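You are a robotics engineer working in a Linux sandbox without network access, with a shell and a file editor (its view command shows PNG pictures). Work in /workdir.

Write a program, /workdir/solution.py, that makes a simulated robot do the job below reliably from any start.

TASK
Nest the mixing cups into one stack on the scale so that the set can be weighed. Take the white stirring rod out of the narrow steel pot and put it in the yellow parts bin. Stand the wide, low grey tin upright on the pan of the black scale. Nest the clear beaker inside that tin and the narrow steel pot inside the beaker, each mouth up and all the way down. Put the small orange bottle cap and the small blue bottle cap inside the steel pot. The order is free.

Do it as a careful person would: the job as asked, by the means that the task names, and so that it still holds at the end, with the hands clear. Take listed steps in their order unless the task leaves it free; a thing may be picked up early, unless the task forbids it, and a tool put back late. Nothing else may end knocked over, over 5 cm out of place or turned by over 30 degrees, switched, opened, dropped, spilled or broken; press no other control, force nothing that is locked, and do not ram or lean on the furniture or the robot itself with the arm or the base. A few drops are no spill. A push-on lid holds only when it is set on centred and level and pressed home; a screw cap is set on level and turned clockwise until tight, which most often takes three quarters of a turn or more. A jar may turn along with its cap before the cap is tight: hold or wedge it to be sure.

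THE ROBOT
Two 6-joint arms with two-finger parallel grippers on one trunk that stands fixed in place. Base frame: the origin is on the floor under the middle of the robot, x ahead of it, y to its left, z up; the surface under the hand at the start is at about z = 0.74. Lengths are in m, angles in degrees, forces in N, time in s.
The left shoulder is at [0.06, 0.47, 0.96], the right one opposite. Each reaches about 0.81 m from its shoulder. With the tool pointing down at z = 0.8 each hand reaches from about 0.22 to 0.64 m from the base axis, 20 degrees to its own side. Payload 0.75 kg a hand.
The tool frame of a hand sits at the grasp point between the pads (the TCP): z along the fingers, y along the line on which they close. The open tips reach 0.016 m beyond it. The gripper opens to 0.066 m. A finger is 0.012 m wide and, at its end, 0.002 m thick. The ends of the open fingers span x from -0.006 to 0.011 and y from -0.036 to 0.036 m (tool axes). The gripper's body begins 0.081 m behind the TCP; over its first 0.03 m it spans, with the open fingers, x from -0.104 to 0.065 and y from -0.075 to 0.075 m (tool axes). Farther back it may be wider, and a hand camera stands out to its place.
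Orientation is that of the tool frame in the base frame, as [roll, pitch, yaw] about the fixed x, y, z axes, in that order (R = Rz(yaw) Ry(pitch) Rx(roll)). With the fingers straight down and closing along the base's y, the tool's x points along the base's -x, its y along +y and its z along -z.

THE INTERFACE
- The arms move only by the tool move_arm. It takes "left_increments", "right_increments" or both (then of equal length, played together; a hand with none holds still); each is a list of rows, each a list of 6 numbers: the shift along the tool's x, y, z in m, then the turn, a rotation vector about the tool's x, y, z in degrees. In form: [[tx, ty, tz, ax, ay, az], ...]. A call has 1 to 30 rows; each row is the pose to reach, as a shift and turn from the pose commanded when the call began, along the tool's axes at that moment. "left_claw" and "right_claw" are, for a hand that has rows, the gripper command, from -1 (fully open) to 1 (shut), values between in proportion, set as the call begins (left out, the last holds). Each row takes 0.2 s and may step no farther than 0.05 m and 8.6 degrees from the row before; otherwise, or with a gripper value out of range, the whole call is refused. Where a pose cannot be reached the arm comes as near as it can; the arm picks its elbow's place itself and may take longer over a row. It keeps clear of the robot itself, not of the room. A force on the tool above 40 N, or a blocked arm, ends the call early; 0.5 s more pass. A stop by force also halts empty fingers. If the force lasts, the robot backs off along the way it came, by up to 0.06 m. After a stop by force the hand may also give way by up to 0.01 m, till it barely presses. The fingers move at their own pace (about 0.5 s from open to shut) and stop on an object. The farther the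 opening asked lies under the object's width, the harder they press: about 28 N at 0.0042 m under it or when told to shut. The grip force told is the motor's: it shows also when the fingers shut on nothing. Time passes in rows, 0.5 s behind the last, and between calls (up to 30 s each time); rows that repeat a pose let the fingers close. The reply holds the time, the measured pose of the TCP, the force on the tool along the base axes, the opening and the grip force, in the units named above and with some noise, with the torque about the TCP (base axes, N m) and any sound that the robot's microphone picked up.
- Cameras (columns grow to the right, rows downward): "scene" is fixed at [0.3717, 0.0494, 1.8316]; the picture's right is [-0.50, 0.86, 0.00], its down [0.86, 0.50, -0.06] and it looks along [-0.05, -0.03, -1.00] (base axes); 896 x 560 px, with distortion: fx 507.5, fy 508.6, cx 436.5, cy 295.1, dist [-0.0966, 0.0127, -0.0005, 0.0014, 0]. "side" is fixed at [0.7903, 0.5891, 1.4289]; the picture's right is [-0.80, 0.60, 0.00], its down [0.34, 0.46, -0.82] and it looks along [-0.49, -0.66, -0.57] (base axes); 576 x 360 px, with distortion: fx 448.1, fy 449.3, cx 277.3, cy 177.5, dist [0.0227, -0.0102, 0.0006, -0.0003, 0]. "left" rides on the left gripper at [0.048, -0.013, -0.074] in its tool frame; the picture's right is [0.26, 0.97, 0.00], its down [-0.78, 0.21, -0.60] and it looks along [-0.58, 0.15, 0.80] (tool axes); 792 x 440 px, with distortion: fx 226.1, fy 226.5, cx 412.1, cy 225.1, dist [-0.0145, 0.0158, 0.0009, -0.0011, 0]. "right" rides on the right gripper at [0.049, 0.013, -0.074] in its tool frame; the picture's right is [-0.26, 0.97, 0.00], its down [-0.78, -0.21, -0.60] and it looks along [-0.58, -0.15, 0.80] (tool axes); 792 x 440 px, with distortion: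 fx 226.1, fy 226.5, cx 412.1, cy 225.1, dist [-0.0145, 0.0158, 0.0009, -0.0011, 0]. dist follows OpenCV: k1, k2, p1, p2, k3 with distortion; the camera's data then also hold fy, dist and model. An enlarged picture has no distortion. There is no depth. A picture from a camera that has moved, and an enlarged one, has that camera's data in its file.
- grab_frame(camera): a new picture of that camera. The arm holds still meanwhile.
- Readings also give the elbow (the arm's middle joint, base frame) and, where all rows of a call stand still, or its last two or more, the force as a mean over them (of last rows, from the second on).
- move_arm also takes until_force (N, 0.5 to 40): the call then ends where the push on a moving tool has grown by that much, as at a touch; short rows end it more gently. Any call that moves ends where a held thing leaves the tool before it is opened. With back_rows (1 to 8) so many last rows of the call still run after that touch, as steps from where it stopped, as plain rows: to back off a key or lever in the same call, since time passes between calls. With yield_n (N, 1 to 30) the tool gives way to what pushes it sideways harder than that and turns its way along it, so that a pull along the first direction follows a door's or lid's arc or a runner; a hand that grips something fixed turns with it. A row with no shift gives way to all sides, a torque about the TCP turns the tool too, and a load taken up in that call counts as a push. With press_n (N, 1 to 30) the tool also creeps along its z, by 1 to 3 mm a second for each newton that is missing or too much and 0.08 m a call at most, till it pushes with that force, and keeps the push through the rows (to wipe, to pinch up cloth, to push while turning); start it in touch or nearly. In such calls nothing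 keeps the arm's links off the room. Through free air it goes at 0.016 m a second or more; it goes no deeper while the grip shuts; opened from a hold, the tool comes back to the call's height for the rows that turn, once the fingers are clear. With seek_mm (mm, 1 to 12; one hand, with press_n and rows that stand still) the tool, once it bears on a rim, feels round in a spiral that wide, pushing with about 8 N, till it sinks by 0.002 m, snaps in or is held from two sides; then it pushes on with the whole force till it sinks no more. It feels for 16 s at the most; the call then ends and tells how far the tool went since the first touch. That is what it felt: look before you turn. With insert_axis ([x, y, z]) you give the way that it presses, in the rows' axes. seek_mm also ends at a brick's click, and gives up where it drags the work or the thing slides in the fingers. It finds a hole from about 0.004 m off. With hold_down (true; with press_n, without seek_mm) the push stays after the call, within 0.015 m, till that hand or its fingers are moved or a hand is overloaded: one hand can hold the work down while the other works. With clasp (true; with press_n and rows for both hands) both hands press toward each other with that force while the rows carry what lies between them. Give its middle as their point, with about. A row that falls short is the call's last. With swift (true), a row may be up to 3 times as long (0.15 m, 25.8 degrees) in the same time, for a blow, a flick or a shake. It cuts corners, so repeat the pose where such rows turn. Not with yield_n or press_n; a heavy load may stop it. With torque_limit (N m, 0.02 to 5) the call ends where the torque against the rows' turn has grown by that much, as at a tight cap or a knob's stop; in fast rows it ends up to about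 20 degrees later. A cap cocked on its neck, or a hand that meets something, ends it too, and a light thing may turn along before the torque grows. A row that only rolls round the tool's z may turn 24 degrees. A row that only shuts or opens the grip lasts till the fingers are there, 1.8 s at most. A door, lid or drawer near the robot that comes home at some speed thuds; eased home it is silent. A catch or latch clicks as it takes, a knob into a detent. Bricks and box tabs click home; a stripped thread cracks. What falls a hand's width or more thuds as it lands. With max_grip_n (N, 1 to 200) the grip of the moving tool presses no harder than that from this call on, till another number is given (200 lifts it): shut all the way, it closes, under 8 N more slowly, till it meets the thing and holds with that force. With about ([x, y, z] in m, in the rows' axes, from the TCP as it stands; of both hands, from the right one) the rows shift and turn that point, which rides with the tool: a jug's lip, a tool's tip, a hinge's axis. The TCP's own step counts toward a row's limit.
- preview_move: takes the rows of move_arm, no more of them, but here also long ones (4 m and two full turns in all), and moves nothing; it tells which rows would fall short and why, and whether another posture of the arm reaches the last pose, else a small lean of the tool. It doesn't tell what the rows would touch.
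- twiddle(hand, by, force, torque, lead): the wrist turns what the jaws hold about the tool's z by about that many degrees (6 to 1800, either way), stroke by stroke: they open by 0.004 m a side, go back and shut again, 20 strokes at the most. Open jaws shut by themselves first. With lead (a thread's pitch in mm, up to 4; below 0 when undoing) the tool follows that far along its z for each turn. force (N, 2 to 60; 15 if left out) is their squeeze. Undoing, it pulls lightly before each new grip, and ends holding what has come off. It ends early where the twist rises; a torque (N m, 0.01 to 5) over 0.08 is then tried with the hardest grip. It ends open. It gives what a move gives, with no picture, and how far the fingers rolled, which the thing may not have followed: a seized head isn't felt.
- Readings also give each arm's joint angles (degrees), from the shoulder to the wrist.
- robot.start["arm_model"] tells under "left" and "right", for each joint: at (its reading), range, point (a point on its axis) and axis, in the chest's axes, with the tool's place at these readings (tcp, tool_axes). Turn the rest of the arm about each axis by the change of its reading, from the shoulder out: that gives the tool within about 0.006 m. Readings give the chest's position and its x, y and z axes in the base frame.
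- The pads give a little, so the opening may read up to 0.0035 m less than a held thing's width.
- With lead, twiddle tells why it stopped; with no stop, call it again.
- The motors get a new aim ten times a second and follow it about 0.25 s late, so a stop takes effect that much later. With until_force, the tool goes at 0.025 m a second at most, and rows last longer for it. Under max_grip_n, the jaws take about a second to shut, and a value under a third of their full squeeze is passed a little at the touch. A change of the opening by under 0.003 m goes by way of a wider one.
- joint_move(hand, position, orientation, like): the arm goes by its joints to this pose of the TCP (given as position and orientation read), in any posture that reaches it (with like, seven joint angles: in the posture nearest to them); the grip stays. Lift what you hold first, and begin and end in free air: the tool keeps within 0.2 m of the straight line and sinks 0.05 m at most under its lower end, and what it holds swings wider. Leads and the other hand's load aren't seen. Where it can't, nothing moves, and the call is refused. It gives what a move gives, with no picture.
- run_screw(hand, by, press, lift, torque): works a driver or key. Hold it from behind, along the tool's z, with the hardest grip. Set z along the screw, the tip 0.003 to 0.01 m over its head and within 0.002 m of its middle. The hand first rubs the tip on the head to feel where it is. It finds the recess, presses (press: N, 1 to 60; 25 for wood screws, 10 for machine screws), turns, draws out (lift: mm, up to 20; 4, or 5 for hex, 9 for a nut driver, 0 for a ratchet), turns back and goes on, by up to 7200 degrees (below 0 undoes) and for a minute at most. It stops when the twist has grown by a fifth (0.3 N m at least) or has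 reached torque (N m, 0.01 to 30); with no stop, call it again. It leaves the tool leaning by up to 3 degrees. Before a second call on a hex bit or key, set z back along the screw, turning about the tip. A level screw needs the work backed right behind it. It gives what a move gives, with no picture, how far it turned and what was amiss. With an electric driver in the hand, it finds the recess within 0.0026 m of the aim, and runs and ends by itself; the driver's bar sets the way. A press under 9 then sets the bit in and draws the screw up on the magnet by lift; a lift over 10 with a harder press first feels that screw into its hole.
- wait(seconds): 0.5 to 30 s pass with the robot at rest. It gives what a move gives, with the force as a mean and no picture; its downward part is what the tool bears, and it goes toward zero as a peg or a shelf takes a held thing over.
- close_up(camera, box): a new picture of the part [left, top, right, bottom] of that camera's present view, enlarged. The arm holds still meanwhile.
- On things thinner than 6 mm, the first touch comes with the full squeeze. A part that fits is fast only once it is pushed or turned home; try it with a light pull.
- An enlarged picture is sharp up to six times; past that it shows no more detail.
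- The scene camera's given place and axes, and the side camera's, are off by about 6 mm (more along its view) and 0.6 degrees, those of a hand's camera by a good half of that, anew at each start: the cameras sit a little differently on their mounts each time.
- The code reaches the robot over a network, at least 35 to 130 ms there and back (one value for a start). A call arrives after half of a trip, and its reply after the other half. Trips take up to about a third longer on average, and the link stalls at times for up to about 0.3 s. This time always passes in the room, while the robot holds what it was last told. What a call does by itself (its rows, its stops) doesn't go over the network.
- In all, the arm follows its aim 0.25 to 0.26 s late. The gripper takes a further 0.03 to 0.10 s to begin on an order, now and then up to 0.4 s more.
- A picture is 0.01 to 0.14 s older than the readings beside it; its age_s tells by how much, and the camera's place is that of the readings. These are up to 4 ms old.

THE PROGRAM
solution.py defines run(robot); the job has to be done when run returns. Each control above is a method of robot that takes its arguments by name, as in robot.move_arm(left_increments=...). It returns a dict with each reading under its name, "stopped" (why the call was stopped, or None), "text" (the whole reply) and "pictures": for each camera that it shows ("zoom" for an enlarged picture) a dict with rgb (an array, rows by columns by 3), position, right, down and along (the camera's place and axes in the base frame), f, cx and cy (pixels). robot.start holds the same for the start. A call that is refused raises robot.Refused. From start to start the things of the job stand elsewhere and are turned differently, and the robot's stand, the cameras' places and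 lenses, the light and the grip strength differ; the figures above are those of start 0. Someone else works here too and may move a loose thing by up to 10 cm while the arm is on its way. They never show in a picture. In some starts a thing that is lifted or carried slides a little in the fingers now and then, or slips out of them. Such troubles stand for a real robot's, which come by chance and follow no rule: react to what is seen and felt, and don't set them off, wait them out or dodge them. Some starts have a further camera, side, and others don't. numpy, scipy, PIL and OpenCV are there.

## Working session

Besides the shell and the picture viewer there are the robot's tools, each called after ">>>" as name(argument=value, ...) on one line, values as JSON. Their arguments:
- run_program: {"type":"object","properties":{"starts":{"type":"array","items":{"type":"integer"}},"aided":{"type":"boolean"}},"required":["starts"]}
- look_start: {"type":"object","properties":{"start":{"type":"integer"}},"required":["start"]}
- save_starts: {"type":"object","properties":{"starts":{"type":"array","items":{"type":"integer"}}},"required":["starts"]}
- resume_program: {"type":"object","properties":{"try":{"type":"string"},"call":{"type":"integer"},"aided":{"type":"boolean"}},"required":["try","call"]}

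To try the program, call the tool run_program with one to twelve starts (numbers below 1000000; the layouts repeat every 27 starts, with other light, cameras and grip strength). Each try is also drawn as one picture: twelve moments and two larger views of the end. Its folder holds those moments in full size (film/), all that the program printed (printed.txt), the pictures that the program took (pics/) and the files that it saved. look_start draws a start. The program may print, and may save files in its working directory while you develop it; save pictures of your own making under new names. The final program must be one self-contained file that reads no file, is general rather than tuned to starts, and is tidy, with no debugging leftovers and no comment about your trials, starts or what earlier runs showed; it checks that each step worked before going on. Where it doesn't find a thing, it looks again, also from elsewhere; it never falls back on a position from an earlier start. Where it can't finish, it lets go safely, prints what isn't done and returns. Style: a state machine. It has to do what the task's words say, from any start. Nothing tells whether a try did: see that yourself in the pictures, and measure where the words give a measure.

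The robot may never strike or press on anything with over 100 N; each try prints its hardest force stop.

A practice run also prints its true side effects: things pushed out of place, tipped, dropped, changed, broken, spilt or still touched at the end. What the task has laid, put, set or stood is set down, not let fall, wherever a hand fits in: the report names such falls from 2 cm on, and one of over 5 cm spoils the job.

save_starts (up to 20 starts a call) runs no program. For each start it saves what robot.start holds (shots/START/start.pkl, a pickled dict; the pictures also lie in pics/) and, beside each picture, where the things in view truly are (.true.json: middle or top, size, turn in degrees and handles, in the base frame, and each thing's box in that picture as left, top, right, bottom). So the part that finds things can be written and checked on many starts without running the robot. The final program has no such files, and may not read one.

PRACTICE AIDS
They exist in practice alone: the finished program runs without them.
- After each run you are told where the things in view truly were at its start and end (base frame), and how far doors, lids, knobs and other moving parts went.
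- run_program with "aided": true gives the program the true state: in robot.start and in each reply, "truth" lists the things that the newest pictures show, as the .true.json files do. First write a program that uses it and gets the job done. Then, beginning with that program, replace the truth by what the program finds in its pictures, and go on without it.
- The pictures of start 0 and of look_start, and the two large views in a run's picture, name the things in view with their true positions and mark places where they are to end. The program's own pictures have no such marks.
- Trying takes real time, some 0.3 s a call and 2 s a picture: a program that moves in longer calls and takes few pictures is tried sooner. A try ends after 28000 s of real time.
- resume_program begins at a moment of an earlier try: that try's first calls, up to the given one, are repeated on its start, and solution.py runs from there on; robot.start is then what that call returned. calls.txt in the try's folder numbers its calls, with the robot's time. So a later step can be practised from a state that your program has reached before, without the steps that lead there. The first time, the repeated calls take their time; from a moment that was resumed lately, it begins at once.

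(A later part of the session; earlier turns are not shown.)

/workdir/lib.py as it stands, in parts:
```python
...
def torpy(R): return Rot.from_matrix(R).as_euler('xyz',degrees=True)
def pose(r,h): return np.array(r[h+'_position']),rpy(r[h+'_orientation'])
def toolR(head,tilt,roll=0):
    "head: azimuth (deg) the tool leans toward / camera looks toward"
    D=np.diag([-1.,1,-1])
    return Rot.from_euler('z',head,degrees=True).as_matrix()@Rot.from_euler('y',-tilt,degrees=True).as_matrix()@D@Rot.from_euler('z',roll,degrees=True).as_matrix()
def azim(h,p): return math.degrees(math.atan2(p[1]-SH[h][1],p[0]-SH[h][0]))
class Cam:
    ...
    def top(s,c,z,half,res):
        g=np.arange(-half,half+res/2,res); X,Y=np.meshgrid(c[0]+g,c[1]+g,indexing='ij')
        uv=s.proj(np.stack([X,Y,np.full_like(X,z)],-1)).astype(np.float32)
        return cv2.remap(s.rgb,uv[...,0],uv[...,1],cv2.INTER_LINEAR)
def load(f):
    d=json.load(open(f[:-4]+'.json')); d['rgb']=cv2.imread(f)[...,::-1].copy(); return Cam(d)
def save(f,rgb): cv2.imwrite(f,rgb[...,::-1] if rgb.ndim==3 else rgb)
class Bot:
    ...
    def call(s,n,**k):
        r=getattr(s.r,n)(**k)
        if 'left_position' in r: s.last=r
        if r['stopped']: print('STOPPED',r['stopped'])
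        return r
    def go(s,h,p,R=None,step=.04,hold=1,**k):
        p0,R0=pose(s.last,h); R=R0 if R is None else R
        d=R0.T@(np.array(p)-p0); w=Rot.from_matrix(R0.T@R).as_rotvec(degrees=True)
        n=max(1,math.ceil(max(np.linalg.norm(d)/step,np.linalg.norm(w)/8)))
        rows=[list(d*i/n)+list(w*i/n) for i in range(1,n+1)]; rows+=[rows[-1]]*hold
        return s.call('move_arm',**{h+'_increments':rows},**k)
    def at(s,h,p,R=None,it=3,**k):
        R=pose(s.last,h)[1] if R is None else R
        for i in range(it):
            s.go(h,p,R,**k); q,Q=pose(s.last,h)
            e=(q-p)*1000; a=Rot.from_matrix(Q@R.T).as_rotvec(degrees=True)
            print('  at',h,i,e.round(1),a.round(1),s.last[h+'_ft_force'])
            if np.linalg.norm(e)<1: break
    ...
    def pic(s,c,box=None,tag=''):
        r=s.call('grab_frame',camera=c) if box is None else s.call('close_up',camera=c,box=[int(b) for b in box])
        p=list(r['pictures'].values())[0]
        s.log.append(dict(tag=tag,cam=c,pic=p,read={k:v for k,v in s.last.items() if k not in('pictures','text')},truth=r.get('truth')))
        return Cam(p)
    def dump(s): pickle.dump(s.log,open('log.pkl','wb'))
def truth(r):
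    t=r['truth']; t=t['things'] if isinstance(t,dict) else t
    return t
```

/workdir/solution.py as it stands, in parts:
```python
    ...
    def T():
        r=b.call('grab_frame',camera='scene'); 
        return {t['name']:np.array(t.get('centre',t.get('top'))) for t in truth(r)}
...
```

View /workdir/v/m.png

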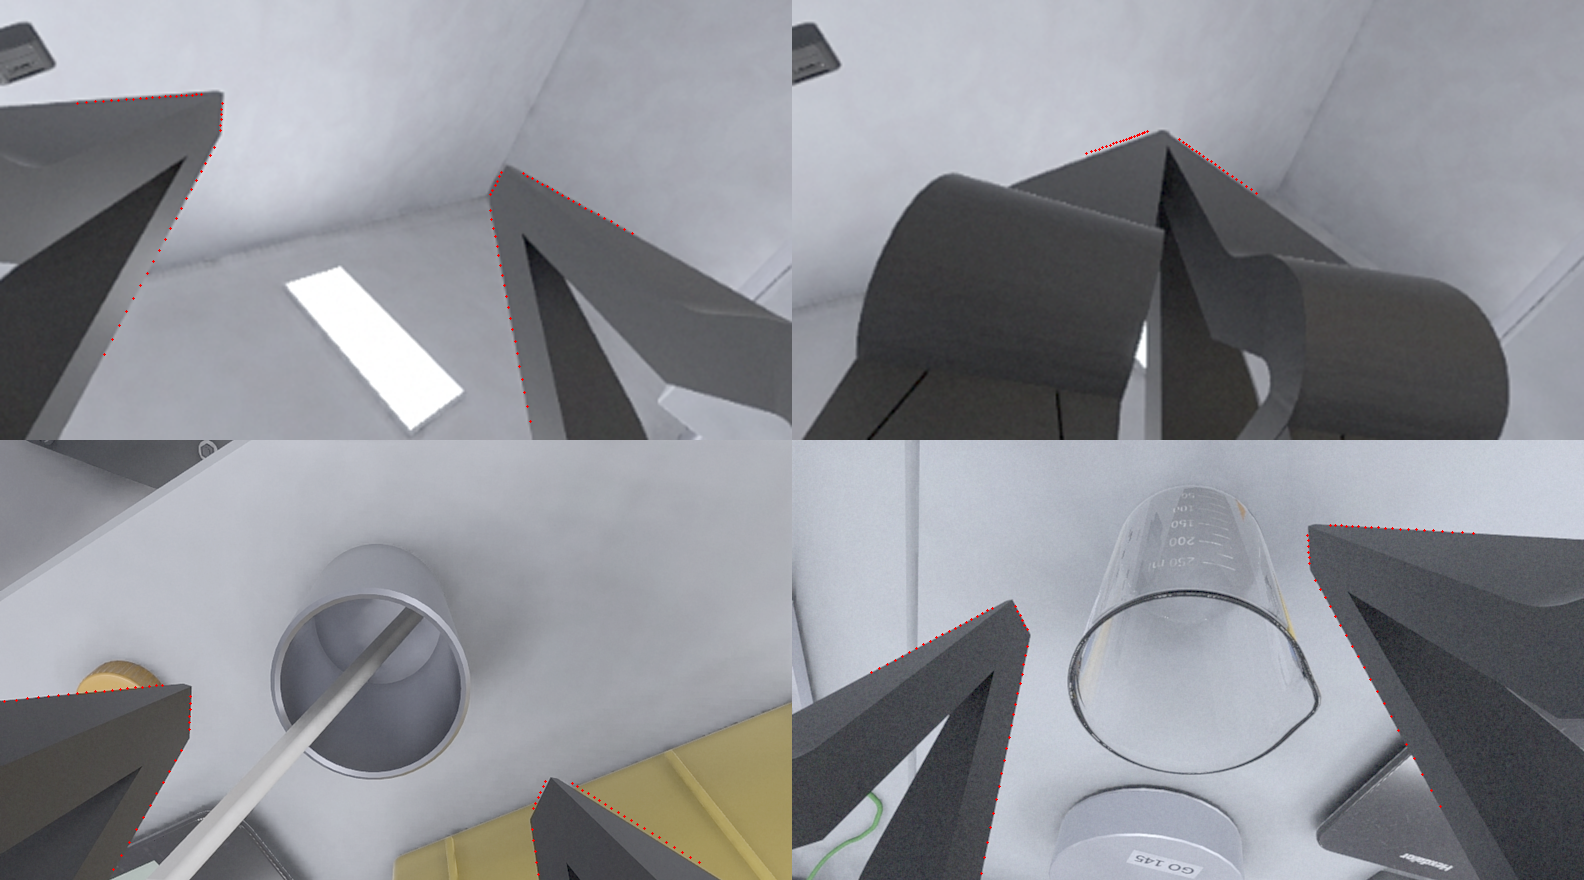

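```bash
cd /workdir; cat > vis.py <<'E'
import math
import cv2
import numpy as np
from scipy.spatial.transform import Rotation

UP = np.array([0.0, 0.0, 1.0])


def unit(v):
    v = np.asarray(v, float)
    return v / np.maximum(np.linalg.norm(v, axis=-1, keepdims=True), 1e-12)


def turn(rotvec):
    return Rotation.from_rotvec(rotvec).as_matrix()


def rotvec_of(matrix):
    return Rotation.from_matrix(matrix).as_rotvec()


def swing(a, b):
    """The least rotation that takes direction a to direction b."""
    a, b = unit(a), unit(b)
    cross = np.cross(a, b)
    return turn(unit(cross) * math.atan2(np.linalg.norm(cross), a @ b))


def angle_between(a, b):
    return math.degrees(math.acos(np.clip(unit(a) @ unit(b), -1, 1)))


class View:
    """A picture with its camera model and a mask of what is hidden in it."""

    def __init__(self, picture):
        self.rgb = np.ascontiguousarray(picture["rgb"])
        self.height, self.width = self.rgb.shape[:2]
        self.place = np.array(picture["position"], float)
        u, _, v = np.linalg.svd(np.array([picture[k] for k in ("right", "down", "along")], float).T)
        self.axes = u @ v
        self.focal = np.array([picture["f"], picture.get("fy", picture["f"])], float)
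        self.centre = np.array([picture["cx"], picture["cy"]], float)
        self.dist = np.array(picture.get("dist", [0.0] * 5), float)
        self.tone = cv2.GaussianBlur(np.sqrt(self.rgb.astype(np.float32) + 6), (0, 0), 0.8)
        self.hidden = np.zeros((self.height, self.width), np.uint8)
        self._maps = {}

    def depth(self, points):
        return (np.asarray(points) - self.place) @ self.axes[:, 2]

    def project(self, points):
        local = (np.asarray(points) - self.place) @ self.axes
        xy = local[..., :2] / np.maximum(local[..., 2:], 1e-3)
        if self.dist.any():
            xy = np.clip(xy, -2.2, 2.2)
            k1, k2, p1, p2, k3 = self.dist
            x, y = xy[..., 0], xy[..., 1]
            r2 = x * x + y * y
            gain = 1 + r2 * (k1 + r2 * (k2 + r2 * k3))
            xy = np.stack([x * gain + 2 * p1 * x * y + p2 * (r2 + 2 * x * x),
                           y * gain + 2 * p2 * x * y + p1 * (r2 + 2 * y * y)], -1)
        return xy * self.focal + self.centre

    def ray(self, pixels):
        pixels = np.asarray(pixels, float)
        matrix = np.array([[self.focal[0], 0, self.centre[0]], [0, self.focal[1], self.centre[1]], [0, 0, 1]])
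        xy = cv2.undistortPointsIter(pixels.reshape(-1, 1, 2), matrix, self.dist, None, None, (3, 30, 1e-8))
        xy = xy.reshape(pixels.shape)
        return np.concatenate([xy, np.ones_like(xy[..., :1])], -1) @ self.axes.T

    def on_level(self, pixels, z):
        ray = self.ray(pixels)
        return self.place + ray * ((z - self.place[2]) / ray[..., 2:])

    def pixel_size(self, point):
        return self.depth(point) / self.focal[0]

    def sample(self, image, pixels):
        pixels = np.asarray(pixels, np.float32)
        flat = pixels.reshape(-1, pixels.shape[-2], 2)
        out = cv2.remap(image, flat, None, cv2.INTER_LINEAR, borderMode=cv2.BORDER_REPLICATE)
        return out.reshape(pixels.shape[:-1] + image.shape[2:])

    def shows(self, pixels):
        u, v = np.rint(pixels[..., 0]).astype(int), np.rint(pixels[..., 1]).astype(int)
        inside = (u >= 2) & (v >= 2) & (u < self.width - 2) & (v < self.height - 2)
        return inside & (self.hidden[np.clip(v, 0, self.height - 1), np.clip(u, 0, self.width - 1)] == 0)

    def hide(self, points, margin=3):
        """Mask the convex outline of some points of space."""
        hull = cv2.convexHull(np.clip(self.project(points), -9000, 9000).astype(np.int32))
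        cv2.fillConvexPoly(self.hidden, hull, 1)
        cv2.polylines(self.hidden, [hull], True, 1, 2 * margin + 1)
        self._maps = {}

    def edge_maps(self, reach):
        """For eight directions, how clear an edge lies within `reach` pixels."""
        if reach not in self._maps:
            tone = cv2.GaussianBlur(self.tone, (0, 0), 0.6)
            gx, gy = (cv2.Sobel(tone, -1, *order) / 8 for order in ((1, 0), (0, 1)))
            xx, xy, yy = (cv2.GaussianBlur(m.mean(2), (0, 0), 0.8) for m in (gx * gx, gx * gy, gy * gy))
            disc = cv2.getStructuringElement(cv2.MORPH_ELLIPSE, (2 * reach + 1,) * 2)
            maps = []
            for angle in np.arange(8) * np.pi / 8:
                c, s = math.cos(angle), math.sin(angle)
                across = np.sqrt(np.maximum(c * c * xx + 2 * c * s * xy + s * s * yy, 0))
                along = np.sqrt(np.maximum(xx + yy - across ** 2, 0))
                edge = np.maximum(across - 1.6 * along, 0)
                edge = cv2.dilate((edge / (edge + 0.08)).astype(np.float32), disc)
                edge[self.hidden > 0] = 0.3
                edge[[0, -1]] = edge[:, [0, -1]] = 0.25
                maps.append(edge)
            self._maps[reach] = np.array(maps)
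        return self._maps[reach]


class Pose:
    """Where a shape was found, and how well the picture bears that out."""

    def __init__(self, centre, axes=None):
        self.centre = np.array(centre, float)
        self.axes = np.eye(3) if axes is None else axes
        self.score = self.support = self.seen = 0.0

    @property
    def axis(self):
        return self.axes[:, 2]


def arc(radius, z, first, last, count, weight=1.0):
    angles = first + (last - first) * (np.arange(count) + 0.5) / count
    c, s, zero = np.cos(angles), np.sin(angles), np.zeros(count)
    return np.c_[radius * c, radius * s, zero + z, -s, c, zero, zero + weight]


def segment(a, b, count, weight=1.0):
    a, b = np.array(a, float), np.array(b, float)
    steps = (np.arange(count)[:, None] + 0.5) / count
    return np.c_[a + steps * (b - a), np.tile(unit(b - a), (count, 1)), np.full(count, weight)]


class Cylinder:
    """A round thing; its origin is the middle of its top."""

    def __init__(self, rings, radius, height, body_weight):
        self.rings, self.radius, self.height, self.body_weight = rings, radius, height, body_weight

    def edges(self, eye):
        parts = [arc(radius, z, 0, 2 * np.pi, 60) for radius, z in self.rings]
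        off = math.hypot(eye[0], eye[1])
        if off > self.radius * 1.1 and self.body_weight:
            facing, half = math.atan2(eye[1], eye[0]), math.acos(self.radius / off)
            parts.append(arc(self.radius, -self.height, facing - half, facing + half, int(4 + 20 * half),
                             self.body_weight))
            count = int(np.clip(25 * self.height * (off - self.radius) / (abs(eye[2]) + self.height) / self.radius, 1, 14))
            for side in (facing - half, facing + half):
                x, y = self.radius * math.cos(side), self.radius * math.sin(side)
                parts.append(segment([x, y, -0.003], [x, y, -self.height], count, self.body_weight))
        return np.vstack(parts)


class Wire:
    """A thing given by a fixed set of edges."""

    def __init__(self, parts):
        self.parts = np.vstack(parts)

    def edges(self, eye):
        return self.parts


def outline(view, shape, pose):
    """A shape's edge samples: points in space, pixels, normals in the picture, weights."""
    edges = shape.edges(pose.axes.T @ (view.place - pose.centre))
    points = pose.centre + edges[:, :3] @ pose.axes.T
    pixels = view.project(points)
    tangent = unit(view.project(points + 1e-4 * edges[:, 3:6] @ pose.axes.T) - pixels)
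    return points, pixels, np.c_[tangent[:, 1], -tangent[:, 0]], edges[:, 6]


def sweep(view, shape, pose, shifts, reach):
    """Coarse score of a shape at each of many shifts."""
    points, _, normals, weights = outline(view, shape, pose)
    maps = view.edge_maps(reach)
    bins = np.rint(np.arctan2(normals[:, 1], normals[:, 0]) * 8 / np.pi).astype(int) % 8
    scores = []
    for chunk in np.array_split(shifts, 1 + len(shifts) // 2000):
        pixels = np.rint(view.project(points + chunk[:, None])).astype(int)
        u, v = np.clip(pixels[..., 0], 0, view.width - 1), np.clip(pixels[..., 1], 0, view.height - 1)
        scores.append(maps[bins, v, u] @ weights / weights.sum())
    return np.concatenate(scores)


def best_apart(places, scores, count, gap):
    """Indices of the best places that lie at least `gap` apart."""
    chosen, scores = [], scores.copy()
    while len(chosen) < count and scores.max() > -1:
        chosen.append(int(scores.argmax()))
        scores[np.linalg.norm(places - places[chosen[-1]], axis=1) < gap] = -2
    return chosen


def edge_profiles(view, pixels, normals, span):
    """Edge clarity along each normal, kept at its peaks only, with their exact offsets."""
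    offsets = np.arange(-math.ceil(span) - 1.5, math.ceil(span) + 2, 0.5)
    tangents = np.c_[-normals[:, 1], normals[:, 0]]
    line = pixels[:, None] + offsets[:, None] * normals[:, None]
    tone = sum(view.sample(view.tone, line + k * tangents[:, None]) for k in (-2.4, -0.8, 0.8, 2.4)) / 4
    slope = np.sqrt(((tone[:, 3:] - tone[:, :-3]) ** 2).mean(2)) / 1.5
    before, here, after = slope[:, :-2], slope[:, 1:-1], slope[:, 2:]
    peak = (here > before) & (here >= after)
    exact = (offsets[3:] + offsets[:-3])[1:-1] / 2 + 0.25 * (after - before) / np.maximum(2 * here - before - after, 1e-6)
    return np.where(peak, here ** 2 / (here ** 2 + 0.08 ** 2), 0), np.where(peak, exact, 0)


def refine(view, shape, start, prior, spread, widths):
    """Pull a shape onto the picture's edges. `spread` is the doubt about `prior`: three shifts, three turns."""
    pose = Pose(start.centre, start.axes)
    stiffness = np.diag(1 / np.maximum(spread, 1e-7) ** 2)
    for width in list(widths) + [None]:
        points, pixels, normals, weights = outline(view, shape, pose)
        visible = weights * view.shows(pixels)
        away = np.r_[pose.centre - prior.centre, rotvec_of(pose.axes @ prior.axes.T)]
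        clarity, offsets = edge_profiles(view, pixels, normals, 2.5 * (width or 1.2))
        match = clarity * np.exp(-0.5 * (offsets / (width or 1.2)) ** 2)
        if width is None:
            found = match.max(1)
            pose.seen = visible.sum() / weights.sum()
            pose.support = float(found @ visible / max(visible.sum(), 1e-6))
            pose.score = pose.support * pose.seen + 0.3 * (1 - pose.seen) - 0.004 * away @ stiffness @ away
            return pose
        pick = np.arange(len(match)), match.argmax(1)
        trust = visible * match[pick] / (width * width + 1.0)
        slope = np.stack([((view.project(points + 1e-4 * step) - pixels) * normals).sum(1) / 1e-4
                          for step in np.eye(3)], 1)
        jacobian = np.c_[slope, np.cross(points - pose.centre, slope)]
        step = np.linalg.solve(jacobian.T @ (jacobian * trust[:, None]) + stiffness,
                               jacobian.T @ (trust * offsets[pick]) - stiffness @ away)
        pose.centre, pose.axes = pose.centre + step[:3], turn(step[3:]) @ pose.axes


def locate(view, shape, prior, shift, lean=0.0, yaw=0.0, tries=10):
    """Find a shape within `shift` (x, y, z) of a prior pose, leaning or turned by some degrees."""
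    shift = np.array(shift, float)
    pixel = view.pixel_size(prior.centre)
    reach = int(np.clip(math.ceil(shift[0] / pixel / 16), 1, 6))
    step = 1.5 * reach * pixel
    sight = unit(prior.centre - view.place)
    sight = sight / max(abs(sight[2]), 0.4)
    grid = [np.linspace(-s, s, 2 * int(s / d + 0.5) + 1) if s > d / 2 else [0.0]
            for s, d in zip(shift, (step, step, 2.5 * step))]
    x, y, z = (m.reshape(-1, 1) for m in np.meshgrid(*grid))
    shifts = x * [1, 0, 0] + y * [0, 1, 0] + z * sight
    scores = sweep(view, shape, prior, shifts, reach)
    spread = np.r_[shift * 0.7, np.radians([lean, lean, yaw]) * 0.7]
    widths = [w for w in (6.0, 4.5, 3.0) if w <= 1.5 * reach] + [2.5, 2.0, 2.0, 1.5, 1.5, 1.2, 1.0]
    found = [refine(view, shape, Pose(prior.centre + shifts[i], prior.axes), prior, spread, widths)
             for i in best_apart(shifts, scores, tries, 1.6 * step)]
    best = max(found, key=lambda pose: pose.score)
    return refine(view, shape, best, prior, spread, [1.5, 1.2, 1.0, 1.0])


def finger_point(opening, side, x, y, back):
    return [x, side * (opening / 2 + y), -back]


def finger_wire(opening):
    """The outline of both finger blades, from the middle between their tips."""
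    parts = []
    for side in (-1, 1):
        ends = [finger_point(opening, side, *p) for p in (
            (0.0038, 0, 0), (-0.0038, 0, 0), (-0.0055, 0.0002, 0.002), (-0.0224, 0.0048, 0.05),
            (0.0052, 0.0032, 0.002), (0.011, 0.015, 0.03))]
        parts += [segment(*ends[0:2], 10), segment(*ends[2:4], 20), segment(*ends[4:6], 20)]
    return Wire(parts)


def finger_hulls(opening):
    """Convex pieces that together cover both fingers."""
    blade = [(x, y, back) for back, xs, ys in ((0, (-0.005, 0.005), (0, 0.0025)),
                                               (0.05, (-0.0226, 0.0155), (0.0048, 0.024)))
             for x in xs for y in ys]
    root = [(x, y, back) for back, xs, ys in ((0.05, (-0.0226, 0.018), (0.0048, 0.024)),
                                              (0.058, (-0.026, 0.027), (0.0055, 0.027)),
                                              (0.07, (-0.031, 0.027), (0.0065, 0.027)),
                                              (0.085, (-0.024, 0.018), (0.0065, 0.027)))
            for x in xs for y in ys]
    return [np.array([finger_point(opening, side, *p) for p in piece]) for side in (-1, 1) for piece in (blade, root)]
E
cat > dv.py <<'E'
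from vis import *
from lib import pose, rpy, save, pickle
def draw(v,items,crop=None,size=None,gamma=.7):
    im=(255*(v.rgb/255.)**gamma).astype(np.uint8)
    cs,_=cv2.findContours(v.hidden,cv2.RETR_LIST,cv2.CHAIN_APPROX_NONE); cv2.drawContours(im,cs,-1,(0,120,255),1)
    o=np.zeros(2); k=1
    if crop is not None:
        P=np.vstack([outline(v,s,p)[1] for s,p in items]); c=(P.max(0)+P.min(0))/2; h=max(8,(P.max(0)-P.min(0)).max()/2*crop)
        k=size/(2*h); o=c-h
        im=cv2.warpAffine(im,np.array([[k,0,-o[0]*k],[0,k,-o[1]*k]]),(size,size),flags=cv2.INTER_CUBIC)
    for (s,p),col in zip(items,[(255,0,0),(0,255,0),(255,255,0),(255,0,255),(0,255,255)]*4):
        _,u,_,_=outline(v,s,p)
        for q in u[v.shows(u)]: cv2.circle(im,tuple(((q-o)*k*16).round().astype(int)),14,col,-1,cv2.LINE_AA,4)
    return im
def text(im,t,y=14): cv2.putText(im,t,(3,y),0,.45,(0,0,0),3); cv2.putText(im,t,(3,y),0,.45,(255,255,0),1); return im
def grid(ims,cols,f='v/m.png'):
    h=max(i.shape[0] for i in ims); w=max(i.shape[1] for i in ims); M=np.zeros((-(-len(ims)//cols)*h,cols*w,3),np.uint8)
    for k,i in enumerate(ims): M[k//cols*h:k//cols*h+i.shape[0],k%cols*w:k%cols*w+i.shape[1]]=i
    save(f,M)
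E
cat > t4.py <<'E'
from dv import *
import time
from scipy.optimize import least_squares
OFF={('004_start0','left'):[-46.2,12.3,95.4],('004_start0','right'):[-42.7,-14.5,93.6],('005_start1','left'):[-50.5,6.35,94.5],('005_start1','right'):[-42.9,-11.2,87.8]}
TR={'004_start0':{'stirrer':[.319,.12,.82],'scrap':[.326,-.236,.8],'lab':[.522,-.26,.835]},'005_start1':{'stirrer':[.35,.208,.82],'scrap':[.319,-.25,.8],'lab':[.4447,-.2239,.835]}}
SH={'stirrer':Cylinder([(.031,0),(.0285,0)],.031,.08,.7),'scrap':Cylinder([(.0445,-.001),(.0425,0)],.044,.06,.7),'lab':Cylinder([(.0355,-.001),(.0337,-.001)],.035,.095,.2)}
ims=[]
for run in TR:
  for e in pickle.load(open(f'runs/{run}/log.pkl','rb')):
    n=e['tag'].split()[0]
    if n not in SH or 'full' in e['tag']: continue
    h=e['cam']; v=View(e['pic']); p,R=pose(e['read'],h); tip=p+R@[.0025,0,.016]
    v.place=tip-R@np.array(OFF[run,h])/1000
    for H in finger_hulls(e['read'][h+'_width']): v.hide(tip+H@R.T)
    c=np.array(TR[run][n])
    if run[2]=='4' and n=='scrap' and e['tag']!='scrap tin 0 0.08': c[:2]=[.402,-.229]
    t=time.time(); f=locate(v,SH[n],Pose(c),[.025,.025,.015],lean=6); t=time.time()-t
    E=swing(f.axis,UP); cc=tip+E@(f.centre-tip)
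    print(run,h,e['tag'],'err',((cc-c)*1000).round(1),'rot(tool)',np.degrees(R.T@rotvec_of(E)).round(1),'sup %.2f seen %.2f %.1fs'%(f.support,f.seen,t))
    ims.append(text(draw(v,[(SH[n],f)],1.25,280),e['tag']))
grid(ims,7)
E
python3 t4.py
```

```text
004_start0 left stirrer pot 0 0.08 err [-0.9  9.5  6. ] rot(tool) [ 1.4 -2.2 -0. ] sup 0.64 seen 1.00 0.2s
004_start0 left stirrer pot 0 0.02 err [1.3 7.7 2.4] rot(tool) [ 0.  -1.5  0. ] sup 0.74 seen 1.00 0.2s
004_start0 left stirrer pot 30 0.08 err [ 5.4  8.4 -5.1] rot(tool) [-0.5 -1.2  0.3] sup 0.82 seen 0.29 0.2s
004_start0 left stirrer pot 30 0.02 err [-0.4 10.2  0.6] rot(tool) [ 0.5  0.1 -0.3] sup 0.85 seen 0.52 0.2s
004_start0 right scrap tin 0 0.08 err [ -2.5   3.2 -16.4] rot(tool) [ 1.2 -0.1 -0. ] sup 0.61 seen 0.76 0.2s
004_start0 right scrap tin 0 0.02 err [ 0.8 -1.5  0.7] rot(tool) [0.2 0.4 0. ] sup 0.86 seen 0.41 0.2s
004_start0 right scrap tin 30 0.08 err [ 0.9 -0.1 -0.7] rot(tool) [ 0.5 -0.1 -0.3] sup 0.71 seen 0.88 0.2s
004_start0 right scrap tin 30 0.02 err [ 0.8  6.2 -1.4] rot(tool) [-0.8  0.6  0.5] sup 0.71 seen 0.46 0.2s
004_start0 right lab beaker 0 0.08 err [ 1.4  0.1 -1. ] rot(tool) [-0.2  0.1 -0. ] sup 0.91 seen 0.73 0.2s
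004_start0 right lab beaker 0 0.02 err [ 2.6  0.5 -5.3] rot(tool) [-0.1 -0.1 -0. ] sup 0.84 seen 0.65 0.2s
004_start0 right lab beaker 30 0.08 err [-0.7  0.3 -0.6] rot(tool) [ 0.8  1.4 -0.4] sup 0.95 seen 0.72 0.2s
004_start0 right lab beaker 30 0.02 err [ 5.   1.7 -7.1] rot(tool) [-0.2  0.1  0.1] sup 0.59 seen 0.68 0.2s
005_start1 left stirrer pot 0 0.1 err [ 1.8 -3.  -2.5] rot(tool) [-0.2 -0.1 -0. ] sup 0.54 seen 1.00 0.2s
005_start1 left stirrer pot 0 0.03 err [-1.2 -0.   0.5] rot(tool) [-0.4  1.6  0. ] sup 0.73 seen 1.00 0.2s
005_start1 left stirrer pot 35 -0.01 err [0.8 1.  1.4] rot(tool) [ 0.5  0.2 -0.4] sup 0.67 seen 1.00 0.2s
005_start1 right scrap tin 0 0.1 err [ -1.6  17.6 -14.4] rot(tool) [-1.8 -1.  -0. ] sup 0.53 seen 1.00 0.2s
005_start1 right scrap tin 0 0.03 err [-11.3  -3.6   7.5] rot(tool) [-1.8  0.4  0. ] sup 0.51 seen 0.83 0.2s
005_start1 right scrap tin 35 -0.01 err [  8.4 -16.6   1.7] rot(tool) [ 0.4 -0.2 -0.2] sup 0.70 seen 1.00 0.2s
005_start1 right lab beaker 0 0.1 err [-4.3  1.3 -7.7] rot(tool) [0.7 1.2 0. ] sup 0.50 seen 1.00 0.2s
005_start1 right lab beaker 0 0.03 err [ 5.7  3.3 -1.3] rot(tool) [-0.5 -0.3 -0. ] sup 0.32 seen 1.00 0.2s
005_start1 right lab beaker 35 -0.01 err [ 28.8 -10.8  -0.5] rot(tool) [ 0.8 -2.  -0.6] sup 0.72 seen 1.00 0.2s
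```

View /workdir/v/m.png

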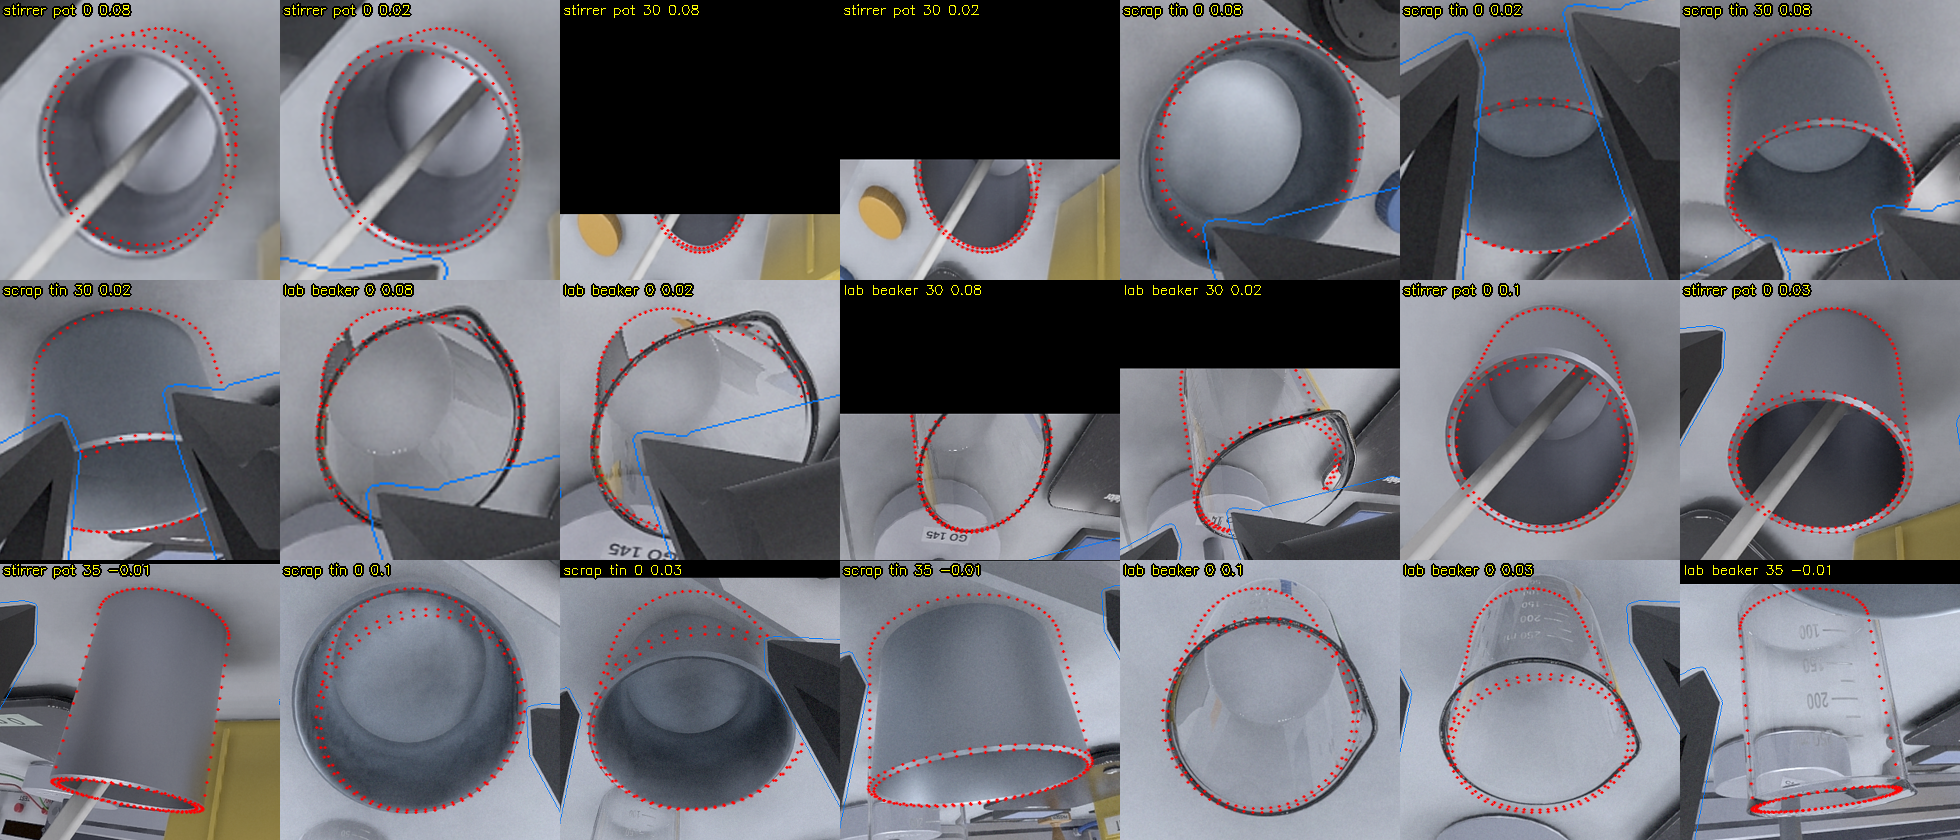

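```bash
cd /workdir; python3 - <<'E'
import re
s=open('vis.py').read()
a=s.index('        self.tone = cv2'); b=s.index('    def depth')
s=s[:a]+'''        self.hidden = np.zeros((self.height, self.width), np.uint8)
        self._cache = {}

'''+s[b:]
a=s.index('        self._maps = {}\n\n    def edge_maps'); b=s.index('class Pose')
s=s[:a]+'''
    def tone(self, mix):
        """The picture as one channel, in units of its grain."""
        if mix not in self._cache:
            tone = cv2.GaussianBlur(np.sqrt(self.rgb.astype(np.float32) + 6) @ np.float32(mix), (0, 0), 0.7)
            slope = cv2.Sobel(cv2.blur(tone, (1, 7)), -1, 1, 0) / 8
            grain = np.median(np.abs(slope - cv2.blur(slope, (7, 1)))) * 1.5
            self._cache[mix] = tone / max(grain, 0.012)
        return self._cache[mix]

    def edge_maps(self, mix, shrink):
        """For eight directions, how clear an edge lies near each pixel of the picture made smaller."""
        if (mix, shrink) not in self._cache:
            tone = cv2.resize(self.tone(mix), None, fx=1 / shrink, fy=1 / shrink, interpolation=cv2.INTER_AREA)
            gx, gy = (cv2.Sobel(tone, -1, *order) / 8 for order in ((1, 0), (0, 1)))
            x, y = np.meshgrid(np.arange(-5, 6), np.arange(-5, 6))
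            maps = []
            for angle in np.arange(8) * np.pi / 8:
                c, s = math.cos(angle), math.sin(angle)
                kernel = np.exp(-(x * c + y * s) ** 2 / 0.4 - (y * c - x * s) ** 2 / 12).astype(np.float32)
                across = np.abs(cv2.filter2D(c * gx + s * gy, -1, kernel / kernel.sum()))
                along = cv2.filter2D(np.abs(c * gy - s * gx), -1, kernel / kernel.sum())
                edge = np.maximum(across - 0.8 * along, 0)
                maps.append(cv2.GaussianBlur(cv2.dilate(clarity(edge), np.ones((2, 2))), (0, 0), 0.7))
            self._cache[mix, shrink] = np.array(maps)
        return self._cache[mix, shrink]


def clarity(slope):
    """From 0 for grain to 1 for a strong edge."""
    return np.clip(np.log(np.maximum(slope, 1.5) / 1.5) / math.log(12), 0, 1) ** 0.7


'''+s[b:]
a=s.index('class Cylinder'); b=s.index('def finger_point')
s=s[:a]+'''GREY = (1 / 3, 1 / 3, 1 / 3)


class Cylinder:
    """A round thing; its origin is the middle of its top."""

    def __init__(self, rings, radii, height, body_weight, mix=GREY):
        self.rings, self.radii, self.height, self.body_weight, self.mix = rings, radii, height, body_weight, mix
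        self.radius = self.size = radii[0]

    def edges(self, eye):
        parts = [arc(radius, z, 0, 2 * np.pi, 60) for radius, z in self.rings]
        top, foot = self.radii
        off, level = math.hypot(eye[0], eye[1]), top + (top - foot) * eye[2] / self.height
        if off > level * 1.1 and self.body_weight:
            facing, half = math.atan2(eye[1], eye[0]), math.acos(level / off)
            parts.append(arc(foot, -self.height, facing - half, facing + half, int(4 + 20 * half), self.body_weight))
            count = int(np.clip(25 * self.height * (off - level) / (abs(eye[2]) + self.height) / top, 1, 14))
            for side in (facing - half, facing + half):
                out = np.array([math.cos(side), math.sin(side), 0])
                parts.append(segment(top * out - 0.003 * UP, foot * out - (self.height - 0.003) * UP,
                                     count, self.body_weight))
        return np.vstack(parts)


class Wire:
    """A thing given by a fixed set of edges."""

    def __init__(self, parts, size, mix=GREY):
        self.parts, self.size, self.mix = np.vstack(parts), size, mix

    def edges(self, eye):
        return self.parts


def outline(view, shape, pose):
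    """A shape's edge samples: points in space, pixels, normals in the picture, weights."""
    edges = shape.edges(pose.axes.T @ (view.place - pose.centre))
    points = pose.centre + edges[:, :3] @ pose.axes.T
    pixels = view.project(points)
    tangent = unit(view.project(points + 1e-4 * edges[:, 3:6] @ pose.axes.T) - pixels)
    return points, pixels, np.c_[tangent[:, 1], -tangent[:, 0]], edges[:, 6]


def edge_jacobian(view, pose, points, pixels, normals):
    """How far each edge sample moves across its edge for a shift and a turn of the shape."""
    slope = np.stack([((view.project(points + 1e-4 * step) - pixels) * normals).sum(1) / 1e-4 for step in np.eye(3)], 1)
    return np.c_[slope, np.cross(points - pose.centre, slope)]


def moved(pose, twist):
    return Pose(pose.centre + twist[:3], turn(twist[3:]) @ pose.axes)


def sweep(view, shape, pose, twists, shrink):
    """Coarse score of a shape at each of many small displacements from a pose."""
    points, _, normals, weights = outline(view, shape, pose)
    maps = view.edge_maps(shape.mix, shrink)
    bins = np.rint(np.arctan2(normals[:, 1], normals[:, 0]) * 8 / np.pi).astype(int) % 8
    scores = []
    for chunk in np.array_split(twists, 1 + len(twists) // 1000):
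        pixels = view.project(pose.centre + chunk[:, None, :3] + (points - pose.centre) @ turn(-chunk[:, 3:]))
        u, v = (np.clip((pixels[..., k] + 0.5) / shrink + 0.5, 0, maps.shape[2 - k] - 1).astype(int) for k in (0, 1))
        scores.append(np.where(view.shows(pixels), maps[bins, v, u], UNSEEN) @ weights / weights.sum())
    return np.concatenate(scores)


UNSEEN = 0.25


def best_apart(places, scores, count, gap):
    """Indices of the best places that lie at least `gap` apart."""
    chosen, scores = [], scores.copy()
    while len(chosen) < count and scores.max() > -1:
        chosen.append(int(scores.argmax()))
        scores[np.linalg.norm(places - places[chosen[-1]], axis=1) < gap] = -2
    return chosen


def edge_profiles(view, mix, pixels, normals, span):
    """Edge clarity along each normal, kept at its peaks only, with their exact offsets."""
    offsets = np.arange(-math.ceil(span) - 1.5, math.ceil(span) + 2, 0.5)
    tangents = np.c_[-normals[:, 1], normals[:, 0]]
    line = pixels[:, None] + offsets[:, None] * normals[:, None]
    tone = sum(view.sample(view.tone(mix), line + k * tangents[:, None]) for k in (-3, -1.5, 0, 1.5, 3)) / 5
    slope = np.abs(tone[:, 3:] - tone[:, :-3]) / 1.5
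    before, here, after = slope[:, :-2], slope[:, 1:-1], slope[:, 2:]
    peak = (here > before) & (here >= after)
    exact = (offsets[3:] + offsets[:-3])[1:-1] / 2 + 0.25 * (after - before) / np.maximum(2 * here - before - after, 1e-6)
    return np.where(peak, clarity(here), 0), np.where(peak, exact, 0)


def refine(view, shape, start, prior, spread, widths):
    """Pull a shape onto the picture's edges. `spread` is the doubt about `prior`: three shifts, three turns."""
    pose = Pose(start.centre, start.axes)
    stiffness = np.diag(1 / np.maximum(spread, 1e-7) ** 2)
    for index, width in enumerate(widths):
        points, pixels, normals, weights = outline(view, shape, pose)
        visible = weights * view.shows(pixels)
        away = np.r_[pose.centre - prior.centre, rotvec_of(pose.axes @ prior.axes.T)]
        clear, offsets = edge_profiles(view, shape.mix, pixels, normals, 2.5 * width)
        match = clear * np.exp(-0.5 * (offsets / width) ** 2)
        pick = np.arange(len(match)), match.argmax(1)
        if index < len(widths) - 1:
            trust = visible * match[pick] / (width * width + 1.0)
            jacobian = edge_jacobian(view, pose, points, pixels, normals)
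            pose = moved(pose, np.linalg.solve(jacobian.T @ (jacobian * trust[:, None]) + stiffness,
                                               jacobian.T @ (trust * offsets[pick]) - stiffness @ away))
    pose.seen = visible.sum() / weights.sum()
    pose.support = float(match[pick] @ visible / max(visible.sum(), 1e-6))
    pose.score = pose.support * pose.seen + UNSEEN * (1 - pose.seen) - 0.004 * away @ stiffness @ away
    return pose


def locate(view, shape, prior, shift, lean=0.0, yaw=0.0):
    """Find a shape within `shift` (x, y, z) of a prior pose, leaning or turned by up to some degrees."""
    random = np.random.default_rng(0)
    limits = np.maximum(np.r_[shift, np.radians([lean, lean, yaw])], 1e-7)
    spread = 0.7 * limits
    points, pixels, normals, weights = outline(view, shape, prior)
    jacobian = edge_jacobian(view, prior, points, pixels, normals)
    metric = jacobian.T @ (jacobian * weights[:, None]) / weights.sum()
    shrink = 2 ** int(np.clip(round(math.log2(max(shape.size / view.pixel_size(prior.centre), 1) / 22)), 0, 3))
    twists = random.uniform(-1, 1, (5000, 6)) * limits
    for level in (shrink, shrink, max(shrink // 2, 1)):
        scores = sweep(view, shape, prior, twists, level) - 0.004 * ((twists / spread) ** 2).sum(1)
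        root = np.linalg.cholesky(metric / level ** 2 + np.diag(4 / spread ** 2))
        parents = twists[best_apart(twists @ root, scores, 30, 0.9)]
        children = 0.45 * random.standard_normal((60, len(parents), 6)) @ np.linalg.inv(root)
        twists = np.vstack([parents, (parents + children).reshape(-1, 6)])
    fine = max(1.0, level / 1.6)
    found = [refine(view, shape, moved(prior, twist), prior, spread, fine * np.array([2, 1.6, 1.3, 1.3, 1, 1, 1]))
             for twist in parents[:12]]
    return refine(view, shape, max(found, key=lambda pose: pose.score), prior, spread, [1.4 * fine] * 3 + [fine] * 4)


'''+s[b:]
s=s.replace("return Wire(parts)","return Wire(parts, 0.02)")
open('vis.py','w').write(s)
s=open('t4.py').read()
s=re.sub(r"SH=.*\n","SH={'stirrer':Cylinder([(.031,0),(.0285,0)],(.031,.031),.08,.7),'scrap':Cylinder([(.0445,-.001),(.0425,0)],(.044,.041),.06,.7),'lab':Cylinder([(.0355,-.001),(.0337,-.001)],(.035,.035),.095,.2)}\n",s)
s=s.replace("[.025,.025,.015]","[.03,.03,.02]")
open('t4.py','w').write(s)
E
python3 t4.py
```

```text
004_start0 left stirrer pot 0 0.08 err [ 2.6 13.6  5.2] rot(tool) [-1.1 -0.7  0. ] sup 0.84 seen 1.00 0.3s
004_start0 left stirrer pot 0 0.02 err [ 1.5 11.   4.2] rot(tool) [-0.7 -0.5 -0. ] sup 0.81 seen 1.00 0.3s
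004_start0 left stirrer pot 30 0.08 err [  7.5   6.4 -10.8] rot(tool) [-0.5 -1.2  0.3] sup 0.74 seen 0.30 0.3s
004_start0 left stirrer pot 30 0.02 err [-1.  10.  -0.3] rot(tool) [ 0.8  0.7 -0.5] sup 0.81 seen 0.53 0.3s
004_start0 right scrap tin 0 0.08 err [3.8 1.4 0.2] rot(tool) [ 0.2 -0.9 -0. ] sup 0.75 seen 0.72 0.2s
004_start0 right scrap tin 0 0.02 err [24.  21.2 -3. ] rot(tool) [-5.6 -6.6 -0. ] sup 0.60 seen 0.59 0.2s
004_start0 right scrap tin 30 0.08 err [ 0.5 -0.5 -0.7] rot(tool) [ 0.1  0.  -0.1] sup 0.78 seen 0.88 0.3s
004_start0 right scrap tin 30 0.02 err [ 0.3 -1.1  0.6] rot(tool) [ 1.1  0.7 -0.6] sup 0.89 seen 0.45 0.2s
004_start0 right lab beaker 0 0.08 err [ 1.4  0.1 -1. ] rot(tool) [-0.1  0.2 -0. ] sup 0.90 seen 0.73 0.2s
004_start0 right lab beaker 0 0.02 err [ 2.6  0.5 -5.3] rot(tool) [-0.2 -0.  -0. ] sup 0.85 seen 0.65 0.2s
004_start0 right lab beaker 30 0.08 err [ 2.8 -3.  -5.1] rot(tool) [ 3.4  1.8 -2. ] sup 0.89 seen 0.74 0.2s
004_start0 right lab beaker 30 0.02 err [0.9 1.2 0.4] rot(tool) [-0.3  2.   0.2] sup 0.79 seen 0.66 0.2s
005_start1 left stirrer pot 0 0.1 err [-2.3  2.6  2.9] rot(tool) [-1.3  1.5  0. ] sup 0.70 seen 1.00 0.2s
005_start1 left stirrer pot 0 0.03 err [-1.2 -0.1  0.6] rot(tool) [-0.4  1.6  0. ] sup 0.77 seen 1.00 0.2s
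005_start1 left stirrer pot 35 -0.01 err [ 0.8  0.6 -1.4] rot(tool) [ 0.9  1.7 -0.6] sup 0.73 seen 1.00 0.2s
005_start1 right scrap tin 0 0.1 err [-8.1 -0.3 -0.6] rot(tool) [1.3 2.1 0. ] sup 0.86 seen 1.00 0.2s
005_start1 right scrap tin 0 0.03 err [ 0.3 -3.7 -0.4] rot(tool) [ 3.8  0.7 -0. ] sup 0.79 seen 0.96 0.2s
005_start1 right scrap tin 35 -0.01 err [ 10.3 -15.1   0.7] rot(tool) [ 0.4  0.2 -0.2] sup 0.86 seen 1.00 0.2s
005_start1 right lab beaker 0 0.1 err [-2.4  0.2 -1. ] rot(tool) [3.6 0.1 0. ] sup 0.84 seen 1.00 0.2s
005_start1 right lab beaker 0 0.03 err [ 0.1 -2.1 -0. ] rot(tool) [3.9 0.7 0. ] sup 0.82 seen 1.00 0.2s
005_start1 right lab beaker 35 -0.01 err [-29.   -1.2  17.6] rot(tool) [ 3.  -3.5 -2.1] sup 0.97 seen 0.95 0.2s
```

View /workdir/v/m.png

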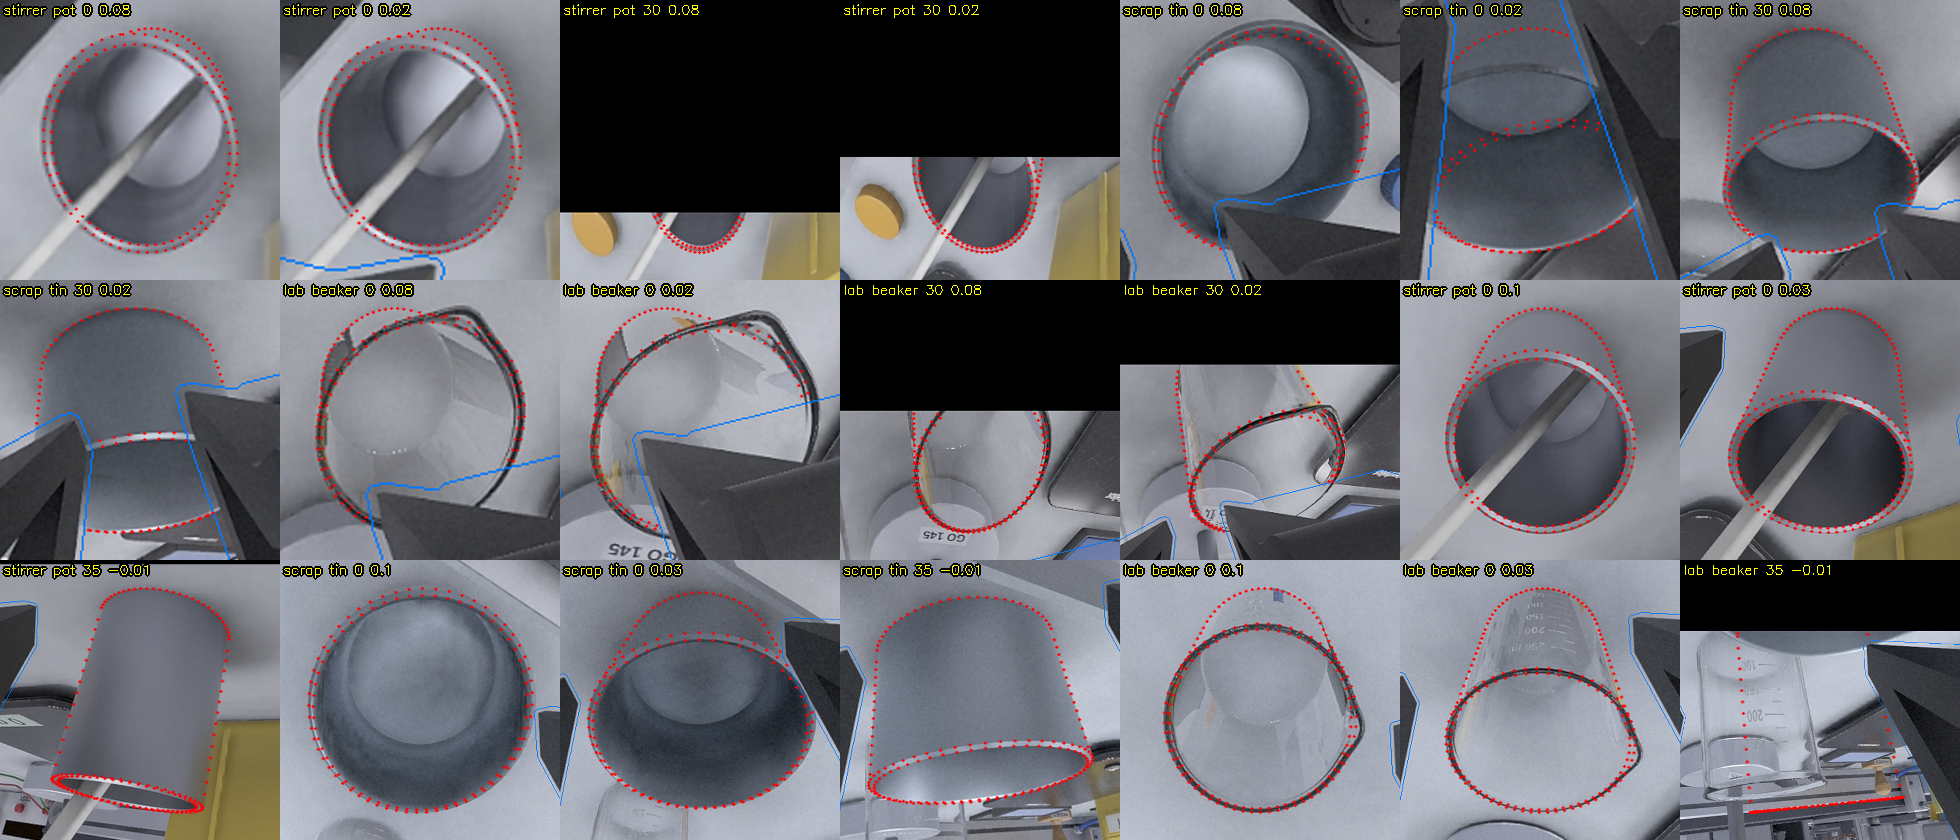

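```bash
cd /workdir; cat > solution.py <<'E'
import sys; sys.path.insert(0,'/workdir')
from lib import *
def run(robot):
    b=Bot(robot); h='right'
    b.go('left',[.3,.35,1.05]); b.go('right',[.3,-.35,1.1])
    r=b.call('grab_frame',camera='scene'); T={t['name']:np.array(t.get('centre',t.get('top'))) for t in truth(r)}
    c=T['lab beaker'].copy(); c[2]=.835
    R=toolR(azim(h,c),22); f=toolR(azim(h,c),0)[:,0]
    q=c+f*.03+[0,0,.08]
    b.at(h,q,R,it=1)
    r=b.call('joint_move',hand=h,position=list(q),orientation=list(torpy(R)))
    cmd=q.copy(); rec=[]
    def mv(d,n=1,hold=1,pic=False):
        nonlocal cmd
        d=np.array(d)/1000; e=R.T@d
        rows=[list(e*i/n)+[0,0,0] for i in range(1,n+1)]; rows+=[rows[-1]]*hold
        r=b.call('move_arm',right_increments=rows); cmd=cmd+d; p1,_=pose(r,h)
        r=b.call('wait',seconds=.5); p,Q=pose(r,h)
        print(np.round(d*1000),'meas-cmd',((p-cmd)*1000).round(1),'creep',((p-p1)*1000).round(1),Rot.from_matrix(Q@R.T).as_rotvec(degrees=True).round(1),r['right_mean force'],r['right_joint angles'])
        if pic: b.pic(h,[220,0,580,200],tag='lab')
    mv([0,0,0],pic=True)
    for d in([0,0,-10],[0,0,-10],[0,0,10],[0,0,10],[10,0,0],[-20,0,0],[10,0,0],[0,10,0],[0,-20,0],[0,10,0],[0,0,-20]): mv(d,2,pic=True)
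    for k in range(5): mv([1,0,0])
    for k in range(8): mv([-1,0,0])
    for k in range(4): mv([0,2,0])
    for k in range(6): mv([0,-2,0])
    for k in range(5): mv([0,0,-2])
    b.pic(h,[220,0,580,200],tag='lab')
    b.dump()
E
```

```text
(no output)
```

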